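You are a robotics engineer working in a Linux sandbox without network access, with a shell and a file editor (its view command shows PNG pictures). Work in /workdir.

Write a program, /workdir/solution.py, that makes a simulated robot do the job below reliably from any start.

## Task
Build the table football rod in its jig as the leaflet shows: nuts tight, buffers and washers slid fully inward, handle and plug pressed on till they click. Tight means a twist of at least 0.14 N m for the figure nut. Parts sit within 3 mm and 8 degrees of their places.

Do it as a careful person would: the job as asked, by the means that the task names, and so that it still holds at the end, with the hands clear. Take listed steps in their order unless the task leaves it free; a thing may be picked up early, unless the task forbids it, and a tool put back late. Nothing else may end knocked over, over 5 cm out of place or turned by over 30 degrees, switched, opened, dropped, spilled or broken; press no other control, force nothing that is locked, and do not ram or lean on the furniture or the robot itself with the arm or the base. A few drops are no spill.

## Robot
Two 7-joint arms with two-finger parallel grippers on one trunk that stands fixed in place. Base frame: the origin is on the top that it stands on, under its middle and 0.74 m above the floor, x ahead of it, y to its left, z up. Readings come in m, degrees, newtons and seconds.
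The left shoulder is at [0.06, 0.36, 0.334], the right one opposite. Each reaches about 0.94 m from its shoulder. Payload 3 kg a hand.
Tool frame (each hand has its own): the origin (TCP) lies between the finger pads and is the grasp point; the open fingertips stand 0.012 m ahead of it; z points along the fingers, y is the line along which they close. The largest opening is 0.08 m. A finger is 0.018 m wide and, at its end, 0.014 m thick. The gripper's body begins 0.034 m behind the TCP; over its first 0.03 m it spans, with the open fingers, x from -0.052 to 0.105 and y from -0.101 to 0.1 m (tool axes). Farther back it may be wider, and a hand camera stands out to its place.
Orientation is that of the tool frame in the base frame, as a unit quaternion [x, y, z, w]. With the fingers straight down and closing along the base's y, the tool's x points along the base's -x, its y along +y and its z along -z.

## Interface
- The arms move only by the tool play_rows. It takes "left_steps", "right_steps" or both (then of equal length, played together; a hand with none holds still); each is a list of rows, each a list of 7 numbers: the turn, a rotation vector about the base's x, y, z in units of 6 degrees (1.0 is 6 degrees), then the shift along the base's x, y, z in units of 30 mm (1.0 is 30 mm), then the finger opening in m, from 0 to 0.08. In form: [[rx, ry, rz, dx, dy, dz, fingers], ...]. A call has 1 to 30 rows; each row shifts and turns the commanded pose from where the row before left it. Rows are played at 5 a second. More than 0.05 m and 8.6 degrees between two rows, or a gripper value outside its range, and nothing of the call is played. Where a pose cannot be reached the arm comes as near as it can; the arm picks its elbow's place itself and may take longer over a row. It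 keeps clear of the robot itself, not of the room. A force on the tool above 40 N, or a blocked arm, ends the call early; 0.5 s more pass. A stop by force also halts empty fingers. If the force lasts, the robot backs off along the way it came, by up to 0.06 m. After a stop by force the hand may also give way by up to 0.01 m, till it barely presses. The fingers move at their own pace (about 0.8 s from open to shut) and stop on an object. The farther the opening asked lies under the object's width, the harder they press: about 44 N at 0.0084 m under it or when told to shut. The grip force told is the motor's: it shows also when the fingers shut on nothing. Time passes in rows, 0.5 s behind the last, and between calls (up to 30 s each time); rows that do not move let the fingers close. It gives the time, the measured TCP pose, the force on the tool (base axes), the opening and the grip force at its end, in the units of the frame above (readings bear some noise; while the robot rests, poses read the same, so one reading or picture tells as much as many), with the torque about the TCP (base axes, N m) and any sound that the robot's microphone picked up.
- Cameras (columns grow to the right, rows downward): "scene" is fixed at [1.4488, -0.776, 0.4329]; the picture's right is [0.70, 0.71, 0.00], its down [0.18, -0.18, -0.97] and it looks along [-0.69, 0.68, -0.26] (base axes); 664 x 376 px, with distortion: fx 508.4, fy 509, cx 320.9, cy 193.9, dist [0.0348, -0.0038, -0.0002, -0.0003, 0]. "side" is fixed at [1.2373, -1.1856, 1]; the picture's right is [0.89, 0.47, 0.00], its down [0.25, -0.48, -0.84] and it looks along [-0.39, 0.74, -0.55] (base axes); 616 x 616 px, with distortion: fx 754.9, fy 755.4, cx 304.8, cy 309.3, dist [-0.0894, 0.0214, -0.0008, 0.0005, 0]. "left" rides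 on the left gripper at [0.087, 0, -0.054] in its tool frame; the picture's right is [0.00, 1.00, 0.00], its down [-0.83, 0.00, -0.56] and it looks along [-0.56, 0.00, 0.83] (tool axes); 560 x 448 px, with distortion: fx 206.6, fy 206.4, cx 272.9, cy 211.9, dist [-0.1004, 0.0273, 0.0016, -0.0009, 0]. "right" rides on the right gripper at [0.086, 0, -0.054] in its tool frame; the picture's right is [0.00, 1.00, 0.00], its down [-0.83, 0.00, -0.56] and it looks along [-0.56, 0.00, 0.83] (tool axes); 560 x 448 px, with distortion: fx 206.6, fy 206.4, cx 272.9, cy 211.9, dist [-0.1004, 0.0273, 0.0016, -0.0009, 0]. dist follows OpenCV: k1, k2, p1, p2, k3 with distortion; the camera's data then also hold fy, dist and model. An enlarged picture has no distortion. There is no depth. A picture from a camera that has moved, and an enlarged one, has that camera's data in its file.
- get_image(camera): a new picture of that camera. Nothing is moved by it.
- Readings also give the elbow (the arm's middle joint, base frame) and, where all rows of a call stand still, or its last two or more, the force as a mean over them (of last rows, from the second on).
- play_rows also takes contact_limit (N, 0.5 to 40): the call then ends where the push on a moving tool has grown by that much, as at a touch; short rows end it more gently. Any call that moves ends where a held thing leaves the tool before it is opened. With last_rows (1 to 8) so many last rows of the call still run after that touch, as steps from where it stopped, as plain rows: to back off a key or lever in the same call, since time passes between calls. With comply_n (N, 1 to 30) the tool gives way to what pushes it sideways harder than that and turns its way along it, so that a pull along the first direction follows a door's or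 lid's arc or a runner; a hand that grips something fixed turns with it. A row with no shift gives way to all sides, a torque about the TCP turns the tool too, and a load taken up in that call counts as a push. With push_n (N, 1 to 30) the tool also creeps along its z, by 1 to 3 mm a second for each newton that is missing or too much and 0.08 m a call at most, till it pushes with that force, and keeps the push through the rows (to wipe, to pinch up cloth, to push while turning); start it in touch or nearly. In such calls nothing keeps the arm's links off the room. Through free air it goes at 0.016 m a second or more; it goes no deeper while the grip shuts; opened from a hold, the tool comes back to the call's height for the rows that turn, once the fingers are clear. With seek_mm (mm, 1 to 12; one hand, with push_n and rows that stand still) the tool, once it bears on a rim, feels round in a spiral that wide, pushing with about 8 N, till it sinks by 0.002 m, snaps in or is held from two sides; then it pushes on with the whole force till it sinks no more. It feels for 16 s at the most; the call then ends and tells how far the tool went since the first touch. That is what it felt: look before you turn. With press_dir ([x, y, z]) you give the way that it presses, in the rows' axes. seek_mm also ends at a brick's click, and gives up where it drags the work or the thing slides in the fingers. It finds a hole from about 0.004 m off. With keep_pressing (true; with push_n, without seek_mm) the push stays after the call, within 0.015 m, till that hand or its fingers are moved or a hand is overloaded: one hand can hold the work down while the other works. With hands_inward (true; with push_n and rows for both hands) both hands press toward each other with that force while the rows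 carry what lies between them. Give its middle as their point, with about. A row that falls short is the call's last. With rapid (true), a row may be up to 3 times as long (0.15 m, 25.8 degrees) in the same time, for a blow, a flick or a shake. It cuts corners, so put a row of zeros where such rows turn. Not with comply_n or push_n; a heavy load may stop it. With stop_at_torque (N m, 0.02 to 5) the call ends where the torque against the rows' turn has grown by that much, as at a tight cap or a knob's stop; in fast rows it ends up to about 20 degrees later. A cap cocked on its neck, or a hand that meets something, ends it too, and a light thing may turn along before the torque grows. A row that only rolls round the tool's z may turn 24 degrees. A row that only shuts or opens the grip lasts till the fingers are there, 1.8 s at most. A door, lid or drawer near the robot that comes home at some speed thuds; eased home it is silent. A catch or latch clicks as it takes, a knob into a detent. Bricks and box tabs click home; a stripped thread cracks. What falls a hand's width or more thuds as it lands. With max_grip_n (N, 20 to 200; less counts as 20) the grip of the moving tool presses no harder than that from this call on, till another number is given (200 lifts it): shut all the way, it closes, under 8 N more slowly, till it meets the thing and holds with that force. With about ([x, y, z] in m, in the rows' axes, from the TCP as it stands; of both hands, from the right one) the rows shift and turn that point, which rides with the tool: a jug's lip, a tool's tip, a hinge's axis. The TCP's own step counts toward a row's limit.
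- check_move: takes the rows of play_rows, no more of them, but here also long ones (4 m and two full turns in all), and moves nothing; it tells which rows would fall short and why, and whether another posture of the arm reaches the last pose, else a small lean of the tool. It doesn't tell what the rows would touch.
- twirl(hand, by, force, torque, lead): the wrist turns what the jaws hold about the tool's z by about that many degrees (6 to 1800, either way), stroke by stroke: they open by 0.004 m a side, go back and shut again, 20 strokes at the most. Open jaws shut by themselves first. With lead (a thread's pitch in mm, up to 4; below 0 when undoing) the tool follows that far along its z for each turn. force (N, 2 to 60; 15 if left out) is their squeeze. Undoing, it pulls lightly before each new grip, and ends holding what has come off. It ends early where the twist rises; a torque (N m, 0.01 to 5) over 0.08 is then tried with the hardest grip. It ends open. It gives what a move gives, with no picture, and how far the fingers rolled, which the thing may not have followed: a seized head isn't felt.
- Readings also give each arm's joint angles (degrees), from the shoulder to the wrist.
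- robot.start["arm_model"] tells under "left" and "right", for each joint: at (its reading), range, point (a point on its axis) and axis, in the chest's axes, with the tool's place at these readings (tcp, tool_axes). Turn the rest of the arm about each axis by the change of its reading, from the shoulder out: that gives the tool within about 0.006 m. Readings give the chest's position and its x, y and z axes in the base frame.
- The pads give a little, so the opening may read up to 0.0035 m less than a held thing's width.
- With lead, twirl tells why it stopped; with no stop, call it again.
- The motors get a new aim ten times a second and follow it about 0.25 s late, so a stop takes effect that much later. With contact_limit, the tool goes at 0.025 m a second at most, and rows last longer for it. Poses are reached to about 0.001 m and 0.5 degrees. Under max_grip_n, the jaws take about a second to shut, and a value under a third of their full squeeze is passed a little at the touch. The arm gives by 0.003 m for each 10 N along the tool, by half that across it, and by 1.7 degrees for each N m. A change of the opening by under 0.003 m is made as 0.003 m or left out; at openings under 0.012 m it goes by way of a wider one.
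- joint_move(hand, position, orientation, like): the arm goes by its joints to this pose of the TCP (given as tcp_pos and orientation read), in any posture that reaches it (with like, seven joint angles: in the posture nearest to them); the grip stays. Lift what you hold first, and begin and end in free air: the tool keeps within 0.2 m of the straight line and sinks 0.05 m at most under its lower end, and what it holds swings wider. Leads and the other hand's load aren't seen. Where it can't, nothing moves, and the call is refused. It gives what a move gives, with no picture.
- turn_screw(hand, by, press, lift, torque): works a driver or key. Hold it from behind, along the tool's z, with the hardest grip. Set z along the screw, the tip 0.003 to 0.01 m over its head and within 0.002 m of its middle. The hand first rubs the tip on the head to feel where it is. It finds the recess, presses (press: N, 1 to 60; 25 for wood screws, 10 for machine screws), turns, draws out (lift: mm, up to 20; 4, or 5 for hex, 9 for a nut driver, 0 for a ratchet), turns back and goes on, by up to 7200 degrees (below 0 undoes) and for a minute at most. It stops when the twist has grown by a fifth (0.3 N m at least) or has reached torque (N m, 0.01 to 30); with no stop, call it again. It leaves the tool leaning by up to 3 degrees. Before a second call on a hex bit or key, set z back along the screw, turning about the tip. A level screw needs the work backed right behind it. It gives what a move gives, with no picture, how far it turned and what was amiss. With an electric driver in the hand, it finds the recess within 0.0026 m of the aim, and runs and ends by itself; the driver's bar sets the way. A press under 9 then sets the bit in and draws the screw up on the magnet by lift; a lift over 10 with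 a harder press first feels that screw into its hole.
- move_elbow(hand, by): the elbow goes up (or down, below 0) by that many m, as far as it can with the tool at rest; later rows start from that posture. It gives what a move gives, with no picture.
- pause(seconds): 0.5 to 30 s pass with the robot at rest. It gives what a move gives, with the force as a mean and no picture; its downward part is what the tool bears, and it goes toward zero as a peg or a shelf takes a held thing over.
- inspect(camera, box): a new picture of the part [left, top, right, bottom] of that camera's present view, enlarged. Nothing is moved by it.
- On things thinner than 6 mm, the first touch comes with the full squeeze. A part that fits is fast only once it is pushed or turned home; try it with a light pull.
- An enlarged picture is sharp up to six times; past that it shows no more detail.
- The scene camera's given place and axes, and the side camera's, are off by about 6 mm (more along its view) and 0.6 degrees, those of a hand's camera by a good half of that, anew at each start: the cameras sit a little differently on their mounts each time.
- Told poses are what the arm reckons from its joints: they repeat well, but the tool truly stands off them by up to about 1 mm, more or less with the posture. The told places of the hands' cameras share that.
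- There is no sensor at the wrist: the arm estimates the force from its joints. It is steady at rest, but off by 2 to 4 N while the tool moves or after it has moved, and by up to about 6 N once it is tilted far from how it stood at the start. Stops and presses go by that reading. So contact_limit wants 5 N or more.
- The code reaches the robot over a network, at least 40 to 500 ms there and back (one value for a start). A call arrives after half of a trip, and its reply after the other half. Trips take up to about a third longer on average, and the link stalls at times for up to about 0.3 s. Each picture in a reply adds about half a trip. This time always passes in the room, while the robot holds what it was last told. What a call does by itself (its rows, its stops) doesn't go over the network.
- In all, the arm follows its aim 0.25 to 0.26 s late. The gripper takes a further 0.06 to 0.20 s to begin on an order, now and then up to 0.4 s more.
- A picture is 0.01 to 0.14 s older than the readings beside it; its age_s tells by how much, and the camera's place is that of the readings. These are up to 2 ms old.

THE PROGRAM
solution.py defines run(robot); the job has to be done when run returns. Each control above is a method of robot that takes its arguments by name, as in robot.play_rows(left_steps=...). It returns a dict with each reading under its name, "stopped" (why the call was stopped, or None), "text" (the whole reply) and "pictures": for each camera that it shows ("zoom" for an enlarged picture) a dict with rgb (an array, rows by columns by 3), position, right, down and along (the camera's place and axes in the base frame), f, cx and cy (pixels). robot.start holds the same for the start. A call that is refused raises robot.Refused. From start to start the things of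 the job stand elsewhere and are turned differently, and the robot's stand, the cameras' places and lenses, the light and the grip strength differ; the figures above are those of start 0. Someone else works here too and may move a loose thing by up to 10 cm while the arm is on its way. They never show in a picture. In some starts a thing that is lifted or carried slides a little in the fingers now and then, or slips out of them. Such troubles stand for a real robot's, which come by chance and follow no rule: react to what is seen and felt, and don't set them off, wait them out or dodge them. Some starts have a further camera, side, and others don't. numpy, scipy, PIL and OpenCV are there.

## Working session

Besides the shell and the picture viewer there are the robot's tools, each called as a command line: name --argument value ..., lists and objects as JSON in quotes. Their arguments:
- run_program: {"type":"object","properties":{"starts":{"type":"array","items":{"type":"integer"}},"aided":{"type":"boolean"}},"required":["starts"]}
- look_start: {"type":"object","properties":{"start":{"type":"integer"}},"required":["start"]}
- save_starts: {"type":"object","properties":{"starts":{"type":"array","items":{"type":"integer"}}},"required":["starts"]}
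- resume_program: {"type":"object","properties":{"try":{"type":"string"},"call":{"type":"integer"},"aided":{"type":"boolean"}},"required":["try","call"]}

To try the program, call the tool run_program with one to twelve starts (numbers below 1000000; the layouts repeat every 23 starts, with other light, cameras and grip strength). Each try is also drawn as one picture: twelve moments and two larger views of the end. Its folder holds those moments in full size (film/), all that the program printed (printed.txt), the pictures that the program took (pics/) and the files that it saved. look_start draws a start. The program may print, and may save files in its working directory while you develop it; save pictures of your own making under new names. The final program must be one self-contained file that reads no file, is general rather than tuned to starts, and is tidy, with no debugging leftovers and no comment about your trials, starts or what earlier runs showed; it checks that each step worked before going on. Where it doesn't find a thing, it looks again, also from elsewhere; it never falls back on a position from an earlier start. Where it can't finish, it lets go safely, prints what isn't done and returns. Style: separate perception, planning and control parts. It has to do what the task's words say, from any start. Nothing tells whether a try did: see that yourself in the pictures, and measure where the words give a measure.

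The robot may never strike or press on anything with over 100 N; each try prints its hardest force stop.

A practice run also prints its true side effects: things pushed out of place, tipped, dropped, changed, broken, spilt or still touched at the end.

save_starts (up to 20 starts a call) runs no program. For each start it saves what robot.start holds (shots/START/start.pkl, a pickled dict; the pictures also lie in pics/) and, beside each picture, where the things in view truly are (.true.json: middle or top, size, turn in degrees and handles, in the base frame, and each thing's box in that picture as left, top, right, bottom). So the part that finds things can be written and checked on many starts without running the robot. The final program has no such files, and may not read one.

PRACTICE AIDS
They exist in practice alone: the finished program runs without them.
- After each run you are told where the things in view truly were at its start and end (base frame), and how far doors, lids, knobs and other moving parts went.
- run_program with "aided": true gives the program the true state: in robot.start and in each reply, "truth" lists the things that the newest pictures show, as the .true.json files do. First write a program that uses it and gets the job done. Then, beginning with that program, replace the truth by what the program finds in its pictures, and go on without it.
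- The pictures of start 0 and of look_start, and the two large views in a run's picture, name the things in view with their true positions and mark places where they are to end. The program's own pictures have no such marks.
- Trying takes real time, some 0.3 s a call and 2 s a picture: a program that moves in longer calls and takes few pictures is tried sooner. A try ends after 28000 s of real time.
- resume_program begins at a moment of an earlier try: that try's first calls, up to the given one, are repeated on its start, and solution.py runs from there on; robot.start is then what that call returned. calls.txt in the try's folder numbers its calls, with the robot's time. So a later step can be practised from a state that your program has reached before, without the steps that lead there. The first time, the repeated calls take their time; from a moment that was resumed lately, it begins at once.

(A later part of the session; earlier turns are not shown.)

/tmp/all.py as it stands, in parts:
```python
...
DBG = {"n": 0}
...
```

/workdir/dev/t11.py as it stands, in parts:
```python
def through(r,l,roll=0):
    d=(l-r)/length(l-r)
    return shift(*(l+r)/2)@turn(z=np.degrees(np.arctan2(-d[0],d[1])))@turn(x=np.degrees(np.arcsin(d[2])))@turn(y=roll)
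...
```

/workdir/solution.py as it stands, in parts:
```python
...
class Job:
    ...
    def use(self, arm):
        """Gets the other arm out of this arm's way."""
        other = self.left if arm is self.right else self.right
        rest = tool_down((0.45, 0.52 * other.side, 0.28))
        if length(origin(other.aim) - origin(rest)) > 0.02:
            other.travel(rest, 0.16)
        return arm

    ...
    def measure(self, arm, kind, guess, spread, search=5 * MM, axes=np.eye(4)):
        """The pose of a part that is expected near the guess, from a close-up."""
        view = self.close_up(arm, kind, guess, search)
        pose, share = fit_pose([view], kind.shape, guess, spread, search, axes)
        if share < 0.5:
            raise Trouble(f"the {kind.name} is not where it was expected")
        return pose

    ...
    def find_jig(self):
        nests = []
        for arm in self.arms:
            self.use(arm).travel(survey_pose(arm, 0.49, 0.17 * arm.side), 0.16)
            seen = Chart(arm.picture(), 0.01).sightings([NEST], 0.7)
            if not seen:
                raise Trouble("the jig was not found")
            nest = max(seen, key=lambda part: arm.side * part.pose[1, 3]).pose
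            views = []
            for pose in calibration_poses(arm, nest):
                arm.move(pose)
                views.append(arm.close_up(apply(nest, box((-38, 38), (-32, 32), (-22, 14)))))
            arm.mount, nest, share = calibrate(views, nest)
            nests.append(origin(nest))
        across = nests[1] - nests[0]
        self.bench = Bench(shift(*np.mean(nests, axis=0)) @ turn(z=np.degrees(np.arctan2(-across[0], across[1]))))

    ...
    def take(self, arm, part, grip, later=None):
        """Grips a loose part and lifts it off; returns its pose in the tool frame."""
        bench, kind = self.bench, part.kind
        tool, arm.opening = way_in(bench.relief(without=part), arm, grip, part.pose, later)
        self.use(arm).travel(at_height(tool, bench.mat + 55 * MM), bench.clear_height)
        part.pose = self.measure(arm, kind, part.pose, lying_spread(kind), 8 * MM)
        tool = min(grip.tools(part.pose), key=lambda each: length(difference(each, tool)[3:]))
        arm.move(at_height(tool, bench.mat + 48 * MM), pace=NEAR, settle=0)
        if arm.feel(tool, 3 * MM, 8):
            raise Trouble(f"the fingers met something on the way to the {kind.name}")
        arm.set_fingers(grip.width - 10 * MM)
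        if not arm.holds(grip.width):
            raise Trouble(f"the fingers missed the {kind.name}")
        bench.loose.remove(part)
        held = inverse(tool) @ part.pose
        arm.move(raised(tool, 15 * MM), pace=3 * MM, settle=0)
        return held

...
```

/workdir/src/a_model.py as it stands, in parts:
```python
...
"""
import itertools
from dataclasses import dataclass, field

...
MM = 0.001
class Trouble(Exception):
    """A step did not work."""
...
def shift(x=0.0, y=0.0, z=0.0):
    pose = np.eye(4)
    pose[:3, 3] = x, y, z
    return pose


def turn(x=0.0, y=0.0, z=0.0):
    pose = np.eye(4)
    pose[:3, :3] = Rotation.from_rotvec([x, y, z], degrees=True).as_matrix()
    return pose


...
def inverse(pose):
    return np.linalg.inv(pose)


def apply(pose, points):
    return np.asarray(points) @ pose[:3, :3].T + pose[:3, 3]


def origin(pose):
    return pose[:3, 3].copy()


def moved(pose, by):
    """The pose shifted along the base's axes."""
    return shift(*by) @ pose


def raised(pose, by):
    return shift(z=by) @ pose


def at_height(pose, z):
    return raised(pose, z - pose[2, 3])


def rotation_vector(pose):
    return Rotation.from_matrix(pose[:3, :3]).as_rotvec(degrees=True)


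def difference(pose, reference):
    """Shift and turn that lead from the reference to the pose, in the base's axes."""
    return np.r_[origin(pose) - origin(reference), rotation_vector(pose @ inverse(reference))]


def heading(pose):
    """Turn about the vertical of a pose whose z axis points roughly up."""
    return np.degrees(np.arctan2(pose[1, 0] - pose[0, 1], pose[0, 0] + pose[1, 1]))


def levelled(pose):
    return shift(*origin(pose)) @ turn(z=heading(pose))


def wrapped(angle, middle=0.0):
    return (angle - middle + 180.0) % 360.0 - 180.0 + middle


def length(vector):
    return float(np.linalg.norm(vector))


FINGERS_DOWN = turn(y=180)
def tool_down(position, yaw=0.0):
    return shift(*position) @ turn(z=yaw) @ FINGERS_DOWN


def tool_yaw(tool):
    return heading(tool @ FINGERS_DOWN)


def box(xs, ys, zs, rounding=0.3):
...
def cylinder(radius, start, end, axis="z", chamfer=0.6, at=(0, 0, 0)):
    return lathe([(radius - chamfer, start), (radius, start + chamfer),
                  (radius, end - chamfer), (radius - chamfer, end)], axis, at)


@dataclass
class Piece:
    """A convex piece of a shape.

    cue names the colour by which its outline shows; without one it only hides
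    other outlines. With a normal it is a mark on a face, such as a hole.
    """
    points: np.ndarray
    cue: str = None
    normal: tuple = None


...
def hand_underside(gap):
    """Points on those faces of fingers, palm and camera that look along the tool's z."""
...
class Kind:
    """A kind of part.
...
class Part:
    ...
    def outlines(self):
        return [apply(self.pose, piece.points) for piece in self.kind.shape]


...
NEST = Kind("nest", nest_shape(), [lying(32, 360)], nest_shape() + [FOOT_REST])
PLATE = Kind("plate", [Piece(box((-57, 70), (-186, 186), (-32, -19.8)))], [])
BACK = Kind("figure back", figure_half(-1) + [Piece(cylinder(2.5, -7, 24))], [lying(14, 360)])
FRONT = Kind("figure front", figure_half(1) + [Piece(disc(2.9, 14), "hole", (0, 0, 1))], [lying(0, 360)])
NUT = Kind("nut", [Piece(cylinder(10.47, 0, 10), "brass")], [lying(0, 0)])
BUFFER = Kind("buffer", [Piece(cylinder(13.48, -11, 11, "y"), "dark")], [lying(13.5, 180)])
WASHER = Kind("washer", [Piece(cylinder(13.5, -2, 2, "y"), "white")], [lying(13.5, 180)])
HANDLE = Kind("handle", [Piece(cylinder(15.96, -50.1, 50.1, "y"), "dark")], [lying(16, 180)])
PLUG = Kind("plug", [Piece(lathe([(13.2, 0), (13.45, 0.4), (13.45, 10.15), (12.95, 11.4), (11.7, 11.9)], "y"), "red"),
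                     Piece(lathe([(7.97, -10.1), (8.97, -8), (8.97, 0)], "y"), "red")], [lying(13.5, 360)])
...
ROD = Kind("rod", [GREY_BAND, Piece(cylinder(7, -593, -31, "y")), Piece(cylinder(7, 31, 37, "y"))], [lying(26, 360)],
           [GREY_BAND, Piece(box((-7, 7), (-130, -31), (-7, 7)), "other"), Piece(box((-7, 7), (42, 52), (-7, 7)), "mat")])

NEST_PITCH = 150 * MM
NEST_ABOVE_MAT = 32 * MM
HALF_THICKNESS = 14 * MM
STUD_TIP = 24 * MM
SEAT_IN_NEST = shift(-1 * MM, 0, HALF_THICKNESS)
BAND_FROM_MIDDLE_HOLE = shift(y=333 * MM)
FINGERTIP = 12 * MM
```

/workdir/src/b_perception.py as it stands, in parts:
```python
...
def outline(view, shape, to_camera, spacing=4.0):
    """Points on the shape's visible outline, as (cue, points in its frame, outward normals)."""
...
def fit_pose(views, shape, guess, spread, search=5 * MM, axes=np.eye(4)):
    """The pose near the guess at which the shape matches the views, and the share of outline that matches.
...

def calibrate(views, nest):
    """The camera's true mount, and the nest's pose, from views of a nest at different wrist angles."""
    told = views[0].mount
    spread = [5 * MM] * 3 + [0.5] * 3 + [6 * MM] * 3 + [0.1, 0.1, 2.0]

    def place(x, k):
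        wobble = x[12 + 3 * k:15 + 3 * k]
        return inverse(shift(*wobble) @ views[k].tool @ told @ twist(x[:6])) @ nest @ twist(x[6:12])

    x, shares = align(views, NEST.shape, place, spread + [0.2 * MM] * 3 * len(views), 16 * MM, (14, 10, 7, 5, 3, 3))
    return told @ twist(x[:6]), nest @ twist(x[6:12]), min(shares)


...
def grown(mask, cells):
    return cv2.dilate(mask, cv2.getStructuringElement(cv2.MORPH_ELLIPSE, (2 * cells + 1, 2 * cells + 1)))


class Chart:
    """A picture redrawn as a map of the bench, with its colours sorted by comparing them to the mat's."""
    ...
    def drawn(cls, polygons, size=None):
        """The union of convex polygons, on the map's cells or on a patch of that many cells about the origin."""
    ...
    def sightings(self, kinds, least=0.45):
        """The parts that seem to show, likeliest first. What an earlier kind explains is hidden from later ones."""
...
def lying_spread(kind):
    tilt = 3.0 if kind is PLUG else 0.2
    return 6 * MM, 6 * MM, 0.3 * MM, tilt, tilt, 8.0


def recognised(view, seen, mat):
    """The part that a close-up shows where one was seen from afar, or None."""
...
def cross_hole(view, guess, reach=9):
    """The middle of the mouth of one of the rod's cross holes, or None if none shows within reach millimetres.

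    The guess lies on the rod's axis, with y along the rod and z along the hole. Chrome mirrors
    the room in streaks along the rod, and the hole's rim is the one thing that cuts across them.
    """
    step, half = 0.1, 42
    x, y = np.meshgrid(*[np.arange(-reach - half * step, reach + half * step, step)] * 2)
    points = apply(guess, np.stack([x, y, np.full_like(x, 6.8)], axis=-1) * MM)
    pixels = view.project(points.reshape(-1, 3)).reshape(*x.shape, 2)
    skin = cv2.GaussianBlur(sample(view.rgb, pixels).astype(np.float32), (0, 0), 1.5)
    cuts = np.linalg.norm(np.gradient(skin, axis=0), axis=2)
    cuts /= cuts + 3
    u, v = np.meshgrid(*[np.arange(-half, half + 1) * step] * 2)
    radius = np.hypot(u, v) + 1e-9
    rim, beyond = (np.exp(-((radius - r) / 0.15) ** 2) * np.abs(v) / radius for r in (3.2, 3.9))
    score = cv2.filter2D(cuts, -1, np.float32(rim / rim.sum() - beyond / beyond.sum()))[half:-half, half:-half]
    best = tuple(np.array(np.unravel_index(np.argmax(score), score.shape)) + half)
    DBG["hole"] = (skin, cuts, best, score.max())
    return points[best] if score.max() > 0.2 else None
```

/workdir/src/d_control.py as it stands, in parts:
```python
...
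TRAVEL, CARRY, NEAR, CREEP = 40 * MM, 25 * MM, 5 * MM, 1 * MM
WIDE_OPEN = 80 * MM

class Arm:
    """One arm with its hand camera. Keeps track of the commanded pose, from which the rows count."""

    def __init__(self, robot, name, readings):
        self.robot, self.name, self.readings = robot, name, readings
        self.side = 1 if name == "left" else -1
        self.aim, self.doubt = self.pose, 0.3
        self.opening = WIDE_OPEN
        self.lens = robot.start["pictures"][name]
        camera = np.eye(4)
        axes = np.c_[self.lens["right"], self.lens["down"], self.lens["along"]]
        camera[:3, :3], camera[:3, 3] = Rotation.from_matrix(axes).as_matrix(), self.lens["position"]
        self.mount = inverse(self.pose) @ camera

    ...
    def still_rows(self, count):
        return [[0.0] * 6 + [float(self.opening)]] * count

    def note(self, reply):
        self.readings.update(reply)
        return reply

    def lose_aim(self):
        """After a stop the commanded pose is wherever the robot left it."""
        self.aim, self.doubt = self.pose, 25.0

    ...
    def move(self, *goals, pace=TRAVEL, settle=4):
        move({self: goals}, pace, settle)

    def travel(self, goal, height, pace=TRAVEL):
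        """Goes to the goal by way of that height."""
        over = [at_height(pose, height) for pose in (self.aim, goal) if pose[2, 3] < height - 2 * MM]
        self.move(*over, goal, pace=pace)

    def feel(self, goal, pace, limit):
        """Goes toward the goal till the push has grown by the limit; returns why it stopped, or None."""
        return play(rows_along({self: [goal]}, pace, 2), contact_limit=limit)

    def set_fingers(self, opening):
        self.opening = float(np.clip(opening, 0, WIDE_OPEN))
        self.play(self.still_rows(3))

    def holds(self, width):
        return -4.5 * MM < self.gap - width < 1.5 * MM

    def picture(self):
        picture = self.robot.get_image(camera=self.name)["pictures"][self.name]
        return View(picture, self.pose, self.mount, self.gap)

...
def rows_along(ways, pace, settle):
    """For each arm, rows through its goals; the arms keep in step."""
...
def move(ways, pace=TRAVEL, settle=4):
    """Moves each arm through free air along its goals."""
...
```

```bash
cd /workdir && python3 - <<'E'
p='src/a_model.py'; s=open(p).read()
s=s.replace('''def wrapped(angle''','''def through(right, left):
    """The upright pose midway between two points whose y axis runs from the first to the second."""
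    x, y, z = (left - right) / length(left - right)
    return shift(*(left + right) / 2) @ turn(z=np.degrees(np.arctan2(-x, y))) @ turn(x=np.degrees(np.arcsin(z)))


def tilt(pose, reference=np.eye(4), axis=2):
    """The angle between an axis of the pose and the same axis of the reference."""
    return np.degrees(np.arccos(np.clip(pose[:3, axis] @ reference[:3, axis], -1, 1)))


def wrapped(angle''')
s=s.replace('''NEST_PITCH = 150 * MM
''','''ROD_PIECE = Part(Kind("piece of rod", [Piece(cylinder(7, -35, 35, "y"))], []), np.eye(4))

NEST_PITCH = 150 * MM
NEST_SIDE = 18.5 * MM
''')
s=s.replace('''ROD_PIECE = Part(Kind("piece of rod", [Piece(cylinder(7, -35, 35, "y"))], []), np.eye(4))
''','''ROD_PIECE = Kind("piece of rod", [Piece(cylinder(7, -35, 35, "y"))], [])
''')
s=s.replace('''FINGERTIP = 12 * MM''','''ROD_ENDS = {-1: 260 * MM, 1: 370 * MM}
HALF_LENGTHS = {BUFFER: 11 * MM, WASHER: 2 * MM, HANDLE: 50 * MM}
HANDLE_BORE = 59 * MM
SPIGOT = 10 * MM
THREAD_PITCH = 0.8 * MM
FINGERTIP = 12 * MM
FINGER_EDGE = 9 * MM''')
open(p,'w').write(s)

p='src/b_perception.py'; s=open(p).read()
s=s.replace('''    DBG["hole"] = (skin, cuts, best, score.max())
''','')
s=s.replace('''def calibrate(views, nest):''','''def with_covers(shape, pose, covers):
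    """The shape, with the parts that stand before it as pieces that hide its outline."""
    return shape + [Piece(apply(inverse(pose), points)) for part in covers for points in part.outlines]


def held_pose(view, kind, held):
    """The pose in the tool frame of the part between the fingers, or None. It may have slid or swung."""
    shape = kind.shape
    if kind is BUFFER:
        squash = min(1.0, (view.gap + MM) / np.ptp(kind.points[:, 0]))
        shape = [Piece(piece.points * (squash, 1, 1), piece.cue) for piece in shape]
    tries = [(0, 5 * MM, (1.5 * MM, 0.3 * MM, 0.7 * MM, 0.7, 2, 0.7))]
    tries += [(swing, 14 * MM, (6 * MM, 0.3 * MM, 3 * MM, 1.5, 8, 1.5)) for swing in (0, -15, 15, -30, 30)]
    best, share = None, 0.45
    for swing, search, spread in tries:
        fit = fit_pose([view], shape, view.tool @ turn(y=swing) @ held, spread, search, view.tool)
        if fit[1] > share + (0.0 if best is None else 0.1):
            best, share = inverse(view.tool) @ fit[0], fit[1]
        if share > 0.8:
            break
    return best


def calibrate(views, nest):''')
open(p,'w').write(s)
E
cat > src/c_planning.py <<'E'


# ============================================================================
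# Planning
# ============================================================================

@dataclass
class Grip:
    """Where the TCP goes in a part's frame, the width there, the tool's yaws, and how much less the jaws open."""
    point: tuple
    width: float
    yaws: tuple = (0, 180)
    squeeze: float = 10 * MM

    def tools(self, pose):
        spot = apply(pose, np.array(self.point) * MM)
        return [tool_down(spot, heading(pose) + yaw) for yaw in self.yaws]


ACROSS = (90, -90)
FITTING_GRIPS = {BACK: Grip((1, 0, 0.5), 30 * MM),
                 FRONT: Grip((17.5, 0, 13.8), 30 * MM),
                 NUT: Grip((0, 0, 14.5), 21 * MM, tuple(range(0, 360, 45))),
                 BUFFER: Grip((0, 0, 5), 27 * MM, ACROSS, 3 * MM),
                 WASHER: Grip((0, 0, 5), 27 * MM, ACROSS),
                 HANDLE: Grip((0, 0, 4), 32 * MM, ACROSS),
                 PLUG: Grip((0, 10.5, 5), 27 * MM, ACROSS),
                 ROD: Grip((0, 0, 3), 14 * MM, ACROSS)}
FIGURE_WIDTHS = {1: 30 * MM, 17.5: 30 * MM, -14: 30 * MM, -31: 18 * MM, 47: 14 * MM, 70: 24 * MM}


def shifting_grips(kind):
    """Grips that are good enough to lay a part elsewhere."""
    grip = FITTING_GRIPS[kind]
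    if kind in (BACK, FRONT):
        return [Grip((x, 0, grip.point[2]), width) for x, width in FIGURE_WIDTHS.items()]
    return [grip]


class Relief:
    """How high things stand over each cell of the chart."""

    def __init__(self, ground, parts):
        self.heights = ground.copy()
        for points in (points for part in parts for points in part.outlines):
            inside = Chart.drawn([points]) > 0
            self.heights[inside] = np.maximum(self.heights[inside], points[:, 2].max())

    def lets_hand_in(self, tool, gap):
        points = apply(tool, hand_underside(gap))
        cells = np.round((points[:, :2] - Chart.CORNER) / Chart.CELL).astype(int)
        return (points[:, 2] > self.heights[tuple(np.clip(cells, 0, np.array(Chart.CELLS) - 1).T)]).all()


class Bench:
    """What is known of the bench: the jig, the parts fitted in it, the loose parts and their stands."""

    def __init__(self, jig):
        self.jig = jig
        self.mat = jig[2, 3] - NEST_ABOVE_MAT
        self.plate = Part(PLATE, jig)
        self.nests = [Part(NEST, jig @ shift(y=k * NEST_PITCH)) for k in (-1, 0, 1)]
        self.fitted, self.loose = [], []
        self.on_mat = np.zeros(Chart.CELLS, bool)
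        self.wood = np.zeros(Chart.CELLS, bool)
        self.rests = np.zeros(Chart.CELLS, bool)

    @property
    def clear_height(self):
        """At this height of the TCP a hand and its load pass over everything."""
        return self.jig[2, 3] + 70 * MM

    def seat(self, k):
        """Where the halves of figure k belong, counted from the right."""
        return self.nests[k].pose @ SEAT_IN_NEST

    def outward(self, side, distance):
        """The pose on the fitted rod's axis that far from its middle hole, with y toward that side's end."""
        return self.seat(1) @ turn(z=90 - 90 * side) @ shift(y=distance)

    def ring_seat(self, kind, side):
        """A buffer stops at the outer nest, a washer at the buffer."""
        inner = 2 * HALF_LENGTHS[BUFFER] if kind is WASHER else 0
        return self.outward(side, NEST_PITCH + NEST_SIDE + inner + HALF_LENGTHS[kind])

    def all_of(self, *kinds):
        return [part for part in self.loose if part.kind in kinds]

    def relief(self, without=(), coming=()):
        ground = self.mat + np.where(self.wood, np.where(self.rests, 31 * MM, 6 * MM), 0)
        parts = [self.plate, *self.nests, *self.fitted, *self.loose, *coming]
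        return Relief(ground, [part for part in parts if part not in without])

    def relief_with_figures(self, without):
        """The relief as it will be when the rod and the figures lie in the jig."""
        halves = [Part(kind, self.seat(k)) for kind in (BACK, FRONT) for k in range(3)]
        return self.relief([*without, *self.all_of(ROD)], [*halves, Part(ROD, self.seat(1) @ BAND_FROM_MIDDLE_HOLE)])

    def bare_mat(self, *reliefs):
        return self.on_mat & np.all([relief.heights < self.mat + MM for relief in reliefs], axis=0)


def viewpoint(mount, target, yaw, angle, distance, lean=(0, 0)):
    """The tool pose from which the camera sees the target at that angle to the fingers."""
    local = origin(mount) + distance * np.array([-np.sin(np.radians(angle)), 0, np.cos(np.radians(angle))])
    return shift(*target) @ turn(z=yaw) @ FINGERS_DOWN @ turn(*lean) @ shift(*-local)


def calibration_poses(arm, nest):
    """Views of a nest that differ enough in yaw and lean to tell the camera's mount."""
    views = [(80, 20, 0, 0.16), (80, 45, -20, 0.2), (0, 15, 0, 0.16), (0, 45, 0, 0.2), (0, 45, 25, 0.16),
             (0, 10, -25, 0.16), (-90, 45, 0, 0.2), (-90, 20, 0, 0.16)]
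    return [viewpoint(arm.mount, origin(nest), yaw * arm.side, angle, distance, (0, lean))
            for yaw, angle, lean, distance in views]


def survey_pose(arm, x, y):
    """The camera looks down on the whole depth of the mat from over this spot."""
    return viewpoint(arm.mount, (x, y, 0), 0, 17, 0.34, (0, 17))


def camera_over(arm, yaw, target, height):
    """The upright tool pose at that yaw and height from which the camera looks almost straight down on the target."""
    return tool_down((*target[:2], height), yaw) @ shift(-0.88 * arm.mount[0, 3])


def wrist_strain(arm, *tools):
    """How far the tool poses turn the wrist from the middle of its range."""
    return max(abs(arm.yaw(tool) + 55 * arm.side) for tool in tools)


def way_in(relief, arm, grip, pose, later=None):
    """The best (tool pose, opening) for the grip on a part, or None if the hand does not fit in.

    later is the pose that the part is to get, for which the wrist must have room too.
    """
    def strain(tool):
        return wrist_strain(arm, tool, tool if later is None else later @ inverse(pose) @ tool)

    for tool in sorted(grip.tools(pose), key=strain):
        for play in (14 * MM, 10 * MM, 6 * MM):
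            if strain(tool) < 152 and relief.lets_hand_in(tool, grip.width + play + 2 * MM):
                return tool, grip.width + play
    return None


def shifting_grip(relief, arm, kind, pose):
    return next((grip for grip in shifting_grips(kind) if way_in(relief, arm, grip, pose)), None)


def free_place(bench, arm):
    """The nearest pose on the mat at which the arm can lay down its load and take it again for fitting."""
    kind, taken = arm.load.kind, arm.load.taken
    now, later = bench.relief(), bench.relief_with_figures([])
    taboo = np.uint8(~bench.bare_mat(now, later))
    places = []
    for yaw in range(0, 360, 45):
        pose = turn(z=yaw - heading(taken)) @ shift(*-origin(taken)[:2]) @ taken
        if wrist_strain(arm, pose @ inverse(arm.load.pose)) < 140:
            footprint = grown(Chart.drawn(Part(kind, pose).outlines, 101), 6)
            for cell in np.argwhere(cv2.dilate(taboo, footprint)[::4, ::4] == 0) * 4:
                places.append(moved(pose, [*(Chart.CORNER + cell * Chart.CELL), 0]))
    for pose in sorted(places, key=lambda pose: length(origin(pose) - origin(taken))):
        tools = FITTING_GRIPS[kind].tools(pose)
        if now.lets_hand_in(pose @ inverse(arm.load.pose), arm.load.grip.width + 20 * MM) and any(
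                later.lets_hand_in(tool, 56 * MM) and wrist_strain(arm, tool) < 140 for tool in tools):
            return pose
    return None


def drag_plan(bench, arm, part):
    """For a front that no grip fits: the tool pose that presses on it and the shift that frees it, or None."""
    relief = bench.relief([part])
    bare = bench.bare_mat(bench.relief([part, *(rod for rod in bench.loose + bench.fitted if rod.kind is ROD)]))
    top = apply(part.pose, (MM, 0, HALF_THICKNESS + FINGERTIP))
    tools = sorted((tool_down(top, yaw) for yaw in range(0, 360, 30)), key=lambda tool: wrist_strain(arm, tool))
    ways = [origin(turn(z=angle) @ shift(1)) for angle in range(0, 360, 30)]
    for distance in np.arange(1, 7) * 12 * MM:
        ways = [way for way in ways
                if bare[Chart.drawn(Part(part.kind, moved(part.pose, distance * way)).outlines) > 0].mean() > 0.99]
        for way in ways:
            if shifting_grip(relief, arm, part.kind, moved(part.pose, distance * way)):
                for tool in tools:
                    if all(relief.lets_hand_in(moved(tool, k * distance * way), 2 * MM) for k in (0, 1, 2)):
                        return tool, distance * way
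    return None


def search_pattern(way, step):
    """Offsets across the way of an insertion, nearest first."""
    first = np.array([0.0, 0.0, -1.0]) if abs(way[2]) < 0.7 else np.array([0.0, 1.0, 0.0])
    spots = [(0, 0), (1, 0), (-1, 0), (0, 1), (0, -1), (1, 1), (1, -1), (-1, 1), (-1, -1), (2, 0), (-2, 0)]
    return [step * (a * first + b * np.cross(way, first)) for a, b in spots]
E
python3 - <<'E'
p='/workdir/src/d_control.py'; s=open(p).read()
s=s.replace('''class Arm:
    """One arm''','''@dataclass
class Load:
    """A held part: its pose in the tool frame, the grip on it and the pose from which it was taken."""
    kind: Kind
    pose: np.ndarray
    grip: Grip
    taken: np.ndarray


class Arm:
    """One arm''')
s=s.replace('''        self.opening = WIDE_OPEN
        self.lens''','''        self.opening, self.load, self.heard = WIDE_OPEN, None, ""
        self.lens''')
s=s.replace('''        self.readings.update(reply)
        return reply
''','''        self.readings.update(reply)
        self.heard += str(reply.get("heard") or "")
        return reply
''')
s=s.replace('''    def holds(self, width):
        return -4.5 * MM < self.gap - width < 1.5 * MM
''','''    def holds(self, grip):
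        return -4.5 * MM < self.gap - grip.width < 1.5 * MM and self.readings[self.name + "_finger_force"] > 1.5

    def let_go(self, width):
        self.load = None
        self.set_fingers(width + 10 * MM)

    def press(self, way, travel, force):
        """Pushes on along the way in short steps, up to that force; returns whether something clicked."""
        self.heard, start, unloaded = "", self.aim, self.force
        for distance in np.arange(1.5 * MM, travel, 1.5 * MM):
            stopped = play(rows_along({self: [moved(start, distance * way)]}, CREEP, 2))
            if self.clicked or stopped or (unloaded - self.force) @ way > force:
                break
        self.move(moved(self.aim, (origin(self.pose) - origin(self.aim)) @ way * way), pace=NEAR)
        return self.clicked

    @property
    def clicked(self):
        return "snap" in self.heard or "click" in self.heard

    def twirl(self, angle, torque):
        """Turns a nut down; returns whether the twist has reached the torque."""
        reply = self.note(self.robot.twirl(hand=self.name, by=float(np.clip(angle, 6, 1800)), force=40,
                                           torque=torque, lead=THREAD_PITCH / MM))
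        self.opening = float(np.clip(self.gap, 0, WIDE_OPEN))
        self.lose_aim()
        return "torque asked" in (reply["stopped"] or "")
''')
open(p,'w').write(s)
E
cat > src/e_task.py <<'E'


# ============================================================================
# Task
# ============================================================================

# How far a part may be from where it is expected: along and about the base's x, y and z.
IN_JIG = (1.5 * MM, 1.5 * MM, 0.3 * MM, 0.1, 0.1, 1.0)
IN_SPACE = (1.5 * MM, 2 * MM, 1.5 * MM, 0.3, 0.1, 0.5)
UNSEATED = (2 * MM, 2 * MM, 2 * MM, 2.0, 2.0, 2.0)
ON_ROD = (0.7 * MM, 6 * MM, 0.3 * MM, 1.0, 0.1, 1.0)
ON_STUD = (0.5 * MM, 0.5 * MM, 4 * MM, 0.5, 0.5, 1.0)

DOWN = np.array([0.0, 0.0, -1.0])
TOUCH = 6.0
NUT_TORQUES = (0.21, 0.16)


class Worker:
    """Looking and handling, with two arms at one bench."""

    def __init__(self, robot):
        readings = dict(robot.start)
        self.robot = robot
        self.right, self.left = self.arms = [Arm(robot, name, readings) for name in ("right", "left")]
        self.bench = None

    def arm_at(self, *poses):
        return self.left if sum(pose[1, 3] for pose in poses) > 0 else self.right

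    def park(self, arm):
        rest = tool_down((0.45, 0.52 * arm.side, 0.28))
        if length(origin(arm.aim) - origin(rest)) > 0.02:
            arm.travel(rest, 0.16)

    def use(self, arm):
        """Gets the other arm out of this arm's way."""
        self.park(self.left if arm is self.right else self.right)
        return arm

    # ---- looking ----

    def close_up(self, arm, kind, pose, margin):
        points = apply(pose, kind.points)
        return arm.close_up(np.vstack([points + offset for offset in margin * np.vstack([np.eye(3), -np.eye(3)])]))

    def measure(self, arm, kind, guess, spread, search=5 * MM, covers=(), views=()):
        """The pose of a part that is expected near the guess, from a close-up and any earlier views."""
        if arm.load and arm.load.kind is not ROD:
            covers = [*covers, Part(arm.load.kind, arm.pose @ arm.load.pose)]
        views = [*views, self.close_up(arm, kind, guess, search)]
        pose, share = fit_pose(views, with_covers(kind.shape, guess, covers), guess, spread, search)
        if share < 0.5:
            raise Trouble(f"the {kind.name} is not where it was expected")
        return pose

    def look_down(self, arm, yaw, target):
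        height = self.bench.clear_height
        self.use(arm).travel(camera_over(arm, yaw, target, height), height, CARRY if arm.load else TRAVEL)

    def locate(self, arm, kind, guess):
        """The pose of a fitted part from two views, which also tell its height."""
        self.look_down(arm, -90 * arm.side, origin(guess) + (40 * MM, 0, 0))
        first = self.close_up(arm, kind, guess, 6 * MM)
        self.look_down(arm, -90 * arm.side, origin(guess) - (40 * MM, 0, 0))
        return self.measure(arm, kind, guess, IN_SPACE, views=[first])

    def look_at_load(self, arm):
        """Renews the held part's pose in the tool frame; returns its pose in the base frame."""
        load = arm.load
        if not arm.holds(load.grip):
            raise Trouble(f"the {load.kind.name} has slipped out of the fingers")
        held = held_pose(self.close_up(arm, load.kind, arm.pose @ load.pose, 10 * MM), load.kind, load.pose)
        if held is None:
            raise Trouble(f"the {load.kind.name} does not show in the fingers as it should")
        load.pose = held
        return arm.pose @ held

    def calibrate_on_jig(self, arm):
        """Finds the outer nest on the arm's side, and by it how the arm's camera sits; returns the nest's place."""
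        for x, y in ((0.49, 0.17), (0.55, 0.05), (0.45, 0.32)):
            self.use(arm).travel(survey_pose(arm, x, y * arm.side), 0.16)
            seen = Chart(arm.picture(), 0.01).sightings([NEST], 0.7)
            if len(seen) >= 2:
                nest, views = max(seen, key=lambda part: arm.side * part.pose[1, 3]).pose, []
                for pose in calibration_poses(arm, nest):
                    arm.move(pose)
                    views.append(arm.close_up(apply(nest, box((-38, 38), (-32, 32), (-22, 14)))))
                mount, nest, share = calibrate(views, nest)
                if share > 0.4:
                    arm.mount = mount
                    return origin(nest)
        raise Trouble("the jig was not found")

    def find_jig(self):
        right, left = (self.calibrate_on_jig(arm) for arm in self.arms)
        if abs(length(left - right) - 2 * NEST_PITCH) > 4 * MM:
            raise Trouble("the nests do not stand as the jig's do")
        self.bench = Bench(levelled(through(right, left)))

    def survey(self, ahead, aside):
        """Looks down on the strip of the bench about that spot beside the jig and renews what is known of it."""
        bench = self.bench
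        x, y, _ = origin(bench.jig) + (ahead, aside, 0)
        arm = self.use(self.arm_at(shift(x, y)))
        arm.opening = WIDE_OPEN
        arm.travel(survey_pose(arm, x, y), bench.clear_height)
        view = arm.picture()

        def charted(known):
            return Chart(view, bench.mat, [points for part in known for points in part.outlines], bench.plate.outlines[0])

        def parts_seen(chart, kinds):
            for seen in chart.sightings(kinds):
                if abs(seen.pose[1, 3] - y) < 0.26:
                    part = recognised(self.close_up(arm, seen.kind, seen.pose, 14 * MM), seen, bench.mat)
                    if part:
                        yield part

        known = bench.nests + bench.fitted
        rods = [rod for rod in bench.all_of(ROD) if abs(rod.pose[1, 3] - y) > 0.25]
        if not rods and not any(part.kind is ROD for part in bench.fitted):
            rods = list(itertools.islice(parts_seen(charted(known), [ROD]), 1))
        chart = charted(known + rods)
        found = list(parts_seen(chart, [FRONT, HANDLE, PLUG, NUT, BUFFER, WASHER]))
        bench.loose = rods + found + [
            part for part in bench.loose if part.kind is not ROD and abs(part.pose[1, 3] - y) > 0.25
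            and all(length(origin(part.pose) - origin(new.pose)) > 15 * MM for new in found)]
        strip = chart.seen & (np.abs(Chart.CORNER[1] + np.arange(Chart.CELLS[1]) * Chart.CELL - y) < 0.26)
        fringes = grown(np.uint8(chart.colours["red"] + chart.colours["brass"] > 0.3), 2) > 0
        bench.wood[strip] = ((chart.colours["wood"] > 0.5) & ~fringes)[strip]
        bench.on_mat |= chart.on_mat > 0
        for rod in rods:
            bench.rests |= grown(Chart.drawn(rod.outlines), 12) > 0

    def survey_bench(self):
        self.survey(0.035, 0.255)
        self.survey(0.035, -0.185)

    def loose_parts(self, kind):
        """The loose parts of a kind. If none is known, the bench is searched from more spots."""
        for spot in ((0.035, 0.05), (0.11, 0.38), (0.11, -0.3), (-0.05, 0.2), (-0.05, -0.2), (0.13, 0.0)):
            if not self.bench.all_of(kind):
                self.survey(*spot)
        if not self.bench.all_of(kind):
            raise Trouble(f"no {kind.name} was found")
        return self.bench.all_of(kind)

    # ---- handling ----

    def take(self, arm, part, grip, later=None):
        """Grips a loose part and lifts it off."""
        bench, kind = self.bench, part.kind
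        for _ in range(3):
            way = way_in(bench.relief([part]), arm, grip, part.pose, later)
            if way is None:
                raise Trouble(f"the hand does not fit in by the {kind.name}")
            tool, arm.opening = way
            self.use(arm).travel(at_height(tool, bench.mat + 55 * MM), bench.clear_height)
            expected, part.pose = part.pose, self.measure(arm, kind, part.pose, lying_spread(kind), 8 * MM)
            if np.abs(apply(part.pose, kind.points) - apply(expected, kind.points)).max() < 3 * MM:
                break
        tool = min(grip.tools(part.pose), key=lambda each: length(difference(each, tool)[3:]))
        arm.move(at_height(tool, bench.mat + 48 * MM), pace=NEAR, settle=0)
        if arm.feel(tool, 3 * MM, TOUCH + 2):
            raise Trouble(f"the fingers met something on the way to the {kind.name}")
        arm.set_fingers(grip.width - grip.squeeze)
        if not arm.holds(grip):
            raise Trouble(f"the fingers missed the {kind.name}")
        bench.loose.remove(part)
        arm.load = Load(kind, inverse(tool) @ part.pose, grip, part.pose)
        arm.move(raised(tool, 15 * MM), pace=3 * MM, settle=0)

    def fetch(self, kind, seat, arm=None, keyed=True):
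        """Takes the loose part of that kind that lies nearest to its seat; returns the arm that holds it."""
        grip = FITTING_GRIPS[kind]
        for _ in range(5):
            parts = sorted(self.loose_parts(kind), key=lambda part: length(origin(part.pose) - origin(seat)))
            for part in parts:
                hand = arm or self.arm_at(part.pose, seat)
                if way_in(self.bench.relief([part]), hand, grip, part.pose, seat if keyed else None):
                    self.take(hand, part, grip, seat if keyed else None)
                    return hand
            self.set_aside(parts)
        raise Trouble(f"no {kind.name} can be gripped")

    def set_aside(self, parts):
        """Moves one of the parts to where the hand can take it for fitting, or at least toward open space."""
        for part in parts:
            arm = self.arm_at(part.pose)
            grip = shifting_grip(self.bench.relief([part]), arm, part.kind, part.pose)
            if grip:
                self.take(arm, part, grip)
                self.lay_down(arm, free_place(self.bench, arm))
                return
        for part in parts:
            arm = self.arm_at(part.pose)
            plan = drag_plan(self.bench, arm, part) if part.kind is FRONT else None
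            if plan:
                self.drag(arm, part, *plan)
                return
        raise Trouble(f"the {parts[0].kind.name} cannot be got at")

    def lay_down(self, arm, place):
        """Lays the held part at that place or, without one, back where it was taken."""
        bench, load = self.bench, arm.load
        place = load.taken if place is None else place
        yaw = tool_yaw(place @ inverse(load.pose))
        arm.travel(at_height(tool_down(origin(place @ inverse(load.pose)), yaw), bench.mat + 55 * MM),
                   bench.clear_height, CARRY)
        with contextlib.suppress(Trouble):
            self.look_at_load(arm)
        tool = place @ inverse(load.pose)
        if tilt(tool, FINGERS_DOWN) > 12:
            tool = moved(tool_down(origin(place), yaw), -tool_down((0, 0, 0), yaw)[:3, :3] @ origin(load.pose))
        arm.move(raised(tool, 20 * MM), pace=NEAR, settle=0)
        arm.feel(tool, 2 * MM, TOUCH)
        arm.let_go(load.grip.width)
        arm.move(at_height(arm.aim, bench.mat + 55 * MM), pace=2 * NEAR)
        bench.loose.append(Part(load.kind, self.measure(arm, load.kind, place, lying_spread(load.kind), 8 * MM)))

    def drag(self, arm, part, tool, by):
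        """Presses lightly on a front with the shut fingers and draws it over the mat."""
        bench, arm.opening = self.bench, 0.0
        self.use(arm).travel(raised(tool, 30 * MM), bench.clear_height)
        pose = self.measure(arm, part.kind, part.pose, lying_spread(part.kind), 8 * MM)
        tool = moved(tool, origin(pose) - origin(part.pose))
        arm.move(raised(tool, 3 * MM), pace=NEAR, settle=0)
        arm.move(raised(tool, -0.5 * MM), pace=CREEP)
        play(rows_along({arm: [moved(arm.aim, 2 * by)]}, CREEP, 2), push_n=3)
        arm.lose_aim()
        arm.move(raised(arm.aim, 30 * MM), pace=NEAR)
        part.pose = self.measure(arm, part.kind, moved(pose, by), (20 * MM, 20 * MM, 0.3 * MM, 0.2, 0.2, 15), 25 * MM)

    def tool_for(self, arm, pose):
        """The tool pose that gives the held part this pose."""
        tool = pose @ inverse(arm.load.pose)
        if tilt(tool, FINGERS_DOWN) > 20:
            raise Trouble(f"the {arm.load.kind.name} has swung too far in the fingers")
        return tool

    def insert(self, arm, entry, way, depth, step):
        """Leads the held part along the way through the entry pose and that much deeper.

        Where it meets something it tries again beside, step by step. Returns the offset that worked.
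        """
        start = self.tool_for(arm, moved(entry, -6 * MM * way))
        arm.travel(start, self.bench.clear_height, CARRY)
        for aside in search_pattern(way, step):
            self.look_at_load(arm)
            start = self.tool_for(arm, moved(entry, aside - 4 * MM * way))
            arm.move(start, pace=NEAR)
            arm.feel(moved(start, (depth + 4 * MM) * way), CREEP, TOUCH)
            with contextlib.suppress(Trouble):
                if (origin(self.look_at_load(arm)) - origin(entry)) @ way > depth - 2 * MM:
                    return aside
            arm.move(moved(start, -2 * MM * way), pace=2 * MM)
        raise Trouble(f"the {arm.load.kind.name} does not go on")

    def leave(self, arm, kind, pose):
        """Lets go of a part that has been put on, and rises off it."""
        self.bench.fitted.append(Part(kind, pose))
        arm.let_go(arm.load.grip.width)
        arm.move(raised(arm.aim, 35 * MM), pace=2 * NEAR)

    def get_behind(self, arm, face, opening):
        """Puts the fingers on the rod's axis just outside of that face, ready to push it."""
        arm.opening = opening + (14 * MM if opening else 0)
        tool = tool_down(apply(face, (0, FINGER_EDGE + 5 * MM, 3 * MM)), heading(face) - 90)
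        self.use(arm).travel(raised(tool, 28 * MM), self.bench.clear_height)
        if arm.feel(tool, 3 * MM, TOUCH + 2):
            raise Trouble("the fingers met something beside the rod")
        arm.set_fingers(opening)

    def recover(self):
        """Lays back what is still held, lifts the hands clear and looks at the bench anew."""
        for arm in self.arms:
            if arm.load and not arm.holds(arm.load.grip):
                arm.load = None
        if all(arm.load for arm in self.arms):
            self.lay_rod_back()
        for arm in self.arms:
            with contextlib.suppress(Trouble):
                if arm.load:
                    self.lay_down(arm, None)
        self.lift_hands()
        if self.bench:
            self.survey_bench()

    def lay_rod_back(self):
        height = max(arm.aim[2, 3] for arm in self.arms) + 35 * MM
        tools = {arm: arm.load.taken @ inverse(arm.load.pose) for arm in self.arms}
        move({arm: [at_height(arm.aim, height), at_height(tool, height), raised(tool, 20 * MM)]
              for arm, tool in tools.items()}, 2 * NEAR)
        play(rows_along({arm: [tool] for arm, tool in tools.items()}, 2 * MM, 2), contact_limit=TOUCH)
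        self.let_rod_go()

    def let_rod_go(self):
        for arm in self.arms:
            arm.load, arm.opening = None, 30 * MM
        play({arm: arm.still_rows(3) for arm in self.arms})
        move({arm: [raised(arm.aim, 45 * MM)] for arm in self.arms}, 2 * NEAR)

    def lift_hands(self):
        for arm in self.arms:
            if arm.aim[2, 3] < 0.12:
                arm.let_go(arm.gap)
                arm.move(at_height(arm.aim, 0.12), pace=2 * NEAR)


class Job(Worker):
    """The leaflet's steps."""

    def steps(self):
        sides = ((-1, "right"), (1, "left"))
        steps = [("finding the jig", self.find_jig), ("finding the parts", self.survey_bench)]
        steps += [(f"figure back {k + 1}", partial(self.fit_back, k)) for k in range(3)]
        steps += [("rod", self.fit_rod)]
        steps += [(f"figure front {k + 1}", partial(self.fit_front, k)) for k in range(3)]
        for k in range(3):
            steps += [(f"nut {k + 1}", partial(self.put_nut_on, k)), (f"tightening nut {k + 1}", partial(self.tighten, k))]
        for kind, (side, name) in itertools.product((BUFFER, WASHER), sides):
            steps += [(f"{name} {kind.name}", partial(self.put_ring_on, kind, side)),
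                      (f"sliding the {name} {kind.name} in", partial(self.slide_in, kind, side))]
        steps += [("handle", self.put_handle_on), ("pressing the handle on", partial(self.press_home, HANDLE)),
                  ("plug", self.put_plug_in), ("pressing the plug in", partial(self.press_home, PLUG))]
        return steps + [(f"checking the {name} rings", partial(self.slide_in, WASHER, side)) for side, name in sides]

    def attempt(self, name, step, tries=5):
        for _ in range(tries):
            try:
                step()
                return True
            except (Trouble, self.robot.Refused) as trouble:
                print(f"{name}: {trouble}")
                with contextlib.suppress(Trouble, self.robot.Refused):
                    self.recover()
        return False

    def do(self):
        steps = self.steps()
        while steps and self.attempt(*steps[0]):
            steps.pop(0)
        with contextlib.suppress(Trouble, self.robot.Refused):
            self.lift_hands()
            for arm in self.arms:
                self.park(arm)
        print("Not done: " + ", ".join(name for name, _ in steps) if steps else "The rod is built.")

    # ---- figures and rod ----

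    def make_way(self):
        """Moves aside the fronts that could not be gripped any more once the rod and the figures lie in the jig."""
        bench = self.bench
        for _ in range(10):
            relief = bench.relief_with_figures(bench.all_of(FRONT, BACK))
            hindered = [part for part in bench.all_of(FRONT) if not way_in(
                relief, self.arm_at(part.pose), FITTING_GRIPS[FRONT], part.pose, bench.seat(1))]
            if not hindered:
                return
            self.set_aside(hindered)

    def check_seated(self, arm, kind, seat):
        pose = self.measure(arm, kind, seat, UNSEATED)
        if length(origin(pose) - origin(seat)) > 2 * MM or length(difference(pose, seat)[3:]) > 5:
            raise Trouble(f"the {kind.name} does not sit in its place")

    def fit_back(self, k):
        bench = self.bench
        if k == 2:
            self.make_way()
        arm = self.fetch(BACK, bench.seat(k))
        self.look_down(arm, tool_yaw(bench.seat(k) @ inverse(arm.load.pose)), origin(bench.seat(k)))
        seat = self.measure(arm, NEST, bench.nests[k].pose, IN_JIG) @ SEAT_IN_NEST
        self.insert(arm, raised(seat, 7 * MM), DOWN, 7.5 * MM, 1.2 * MM)
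        self.leave(arm, BACK, seat)
        self.check_seated(arm, BACK, seat)

    def fit_front(self, k):
        bench = self.bench
        arm = self.fetch(FRONT, bench.seat(k))
        self.look_down(arm, tool_yaw(bench.seat(k) @ inverse(arm.load.pose)), origin(bench.seat(k)))
        seat = self.measure(arm, BACK, bench.seat(k), IN_JIG, covers=[Part(ROD_PIECE, bench.seat(k))])
        self.insert(arm, raised(seat, STUD_TIP), DOWN, 7 * MM, 0.8 * MM)
        arm.feel(self.tool_for(arm, raised(seat, -0.5 * MM)), 2 * MM, TOUCH)
        self.leave(arm, FRONT, seat)
        self.check_seated(arm, FRONT, seat)

    def see_hole(self, arm, guess):
        mouth = cross_hole(arm.close_up(apply(guess, box((-14, 14), (-14, 14), (6, 7)))), guess)
        if mouth is None:
            raise Trouble("a hole of the rod does not show")
        return mouth

    def take_rod(self):
        """Grips the rod with both hands, each so that its camera looks down on an outer hole."""
        bench, grip = self.bench, FITTING_GRIPS[ROD]
        part = self.loose_parts(ROD)[0]
        rod = levelled(part.pose @ inverse(BAND_FROM_MIDDLE_HOLE))

        def tools(height):
            return {arm: [tool_down(apply(rod, (0, arm.side * (NEST_PITCH + 76 * MM), 3 * MM + height)),
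                                    heading(rod) + 90 * arm.side)] for arm in self.arms}

        for arm, (tool,) in tools(40 * MM).items():
            arm.opening = 30 * MM
            arm.travel(at_height(tool, 0.16), 0.16)
        move(tools(40 * MM))
        mouths = [self.see_hole(arm, rod @ shift(y=arm.side * NEST_PITCH)) for arm in self.arms]
        if abs(length(mouths[1] - mouths[0]) - 2 * NEST_PITCH) > 3 * MM:
            raise Trouble("the rod's holes do not show where they belong")
        rod = at_height(through(*mouths), rod[2, 3])
        move(tools(25 * MM), NEAR, settle=0)
        if play(rows_along(tools(0), 3 * MM, 2), contact_limit=TOUCH + 2):
            raise Trouble("the fingers met something on the way to the rod")
        for arm in self.arms:
            arm.opening = grip.width - grip.squeeze
        play({arm: arm.still_rows(3) for arm in self.arms})
        if not all(arm.holds(grip) for arm in self.arms):
            raise Trouble("the fingers missed the rod")
        bench.loose.remove(part)
        for arm in self.arms:
            arm.load = Load(ROD, inverse(arm.pose) @ rod, grip, rod)
        move(tools(20 * MM), NEAR, settle=0)

    def look_at_rod(self):
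        """Renews the held rod's pose from the places of the two holes; returns it."""
        if not all(arm.holds(arm.load.grip) for arm in self.arms):
            raise Trouble("the rod has slipped out of the fingers")
        known = self.right.pose @ self.right.load.pose
        rod = through(*(apply(arm.pose, (0, 0, 3 * MM)) for arm in self.arms))
        offset = apply(inverse(rod), origin(known))[1]
        rod = rod @ shift(y=offset) @ turn(y=rotation_vector(inverse(rod) @ known)[1])
        holes = [rod @ shift(y=arm.side * NEST_PITCH) for arm in self.arms]
        misses = [apply(inverse(hole), self.see_hole(arm, hole)) for arm, hole in zip(self.arms, holes)]
        aside = np.mean(misses, axis=0)[0]
        roll = rotation_vector(inverse(through(*map(origin, holes))) @ rod)[1] + np.degrees(np.arctan(aside / (6.8 * MM)))
        rod = through(*(apply(hole, (x - aside, y, 0)) for hole, (x, y, _) in zip(holes, misses))) @ turn(y=roll)
        for arm in self.arms:
            arm.load.pose = inverse(arm.pose) @ rod
        return rod

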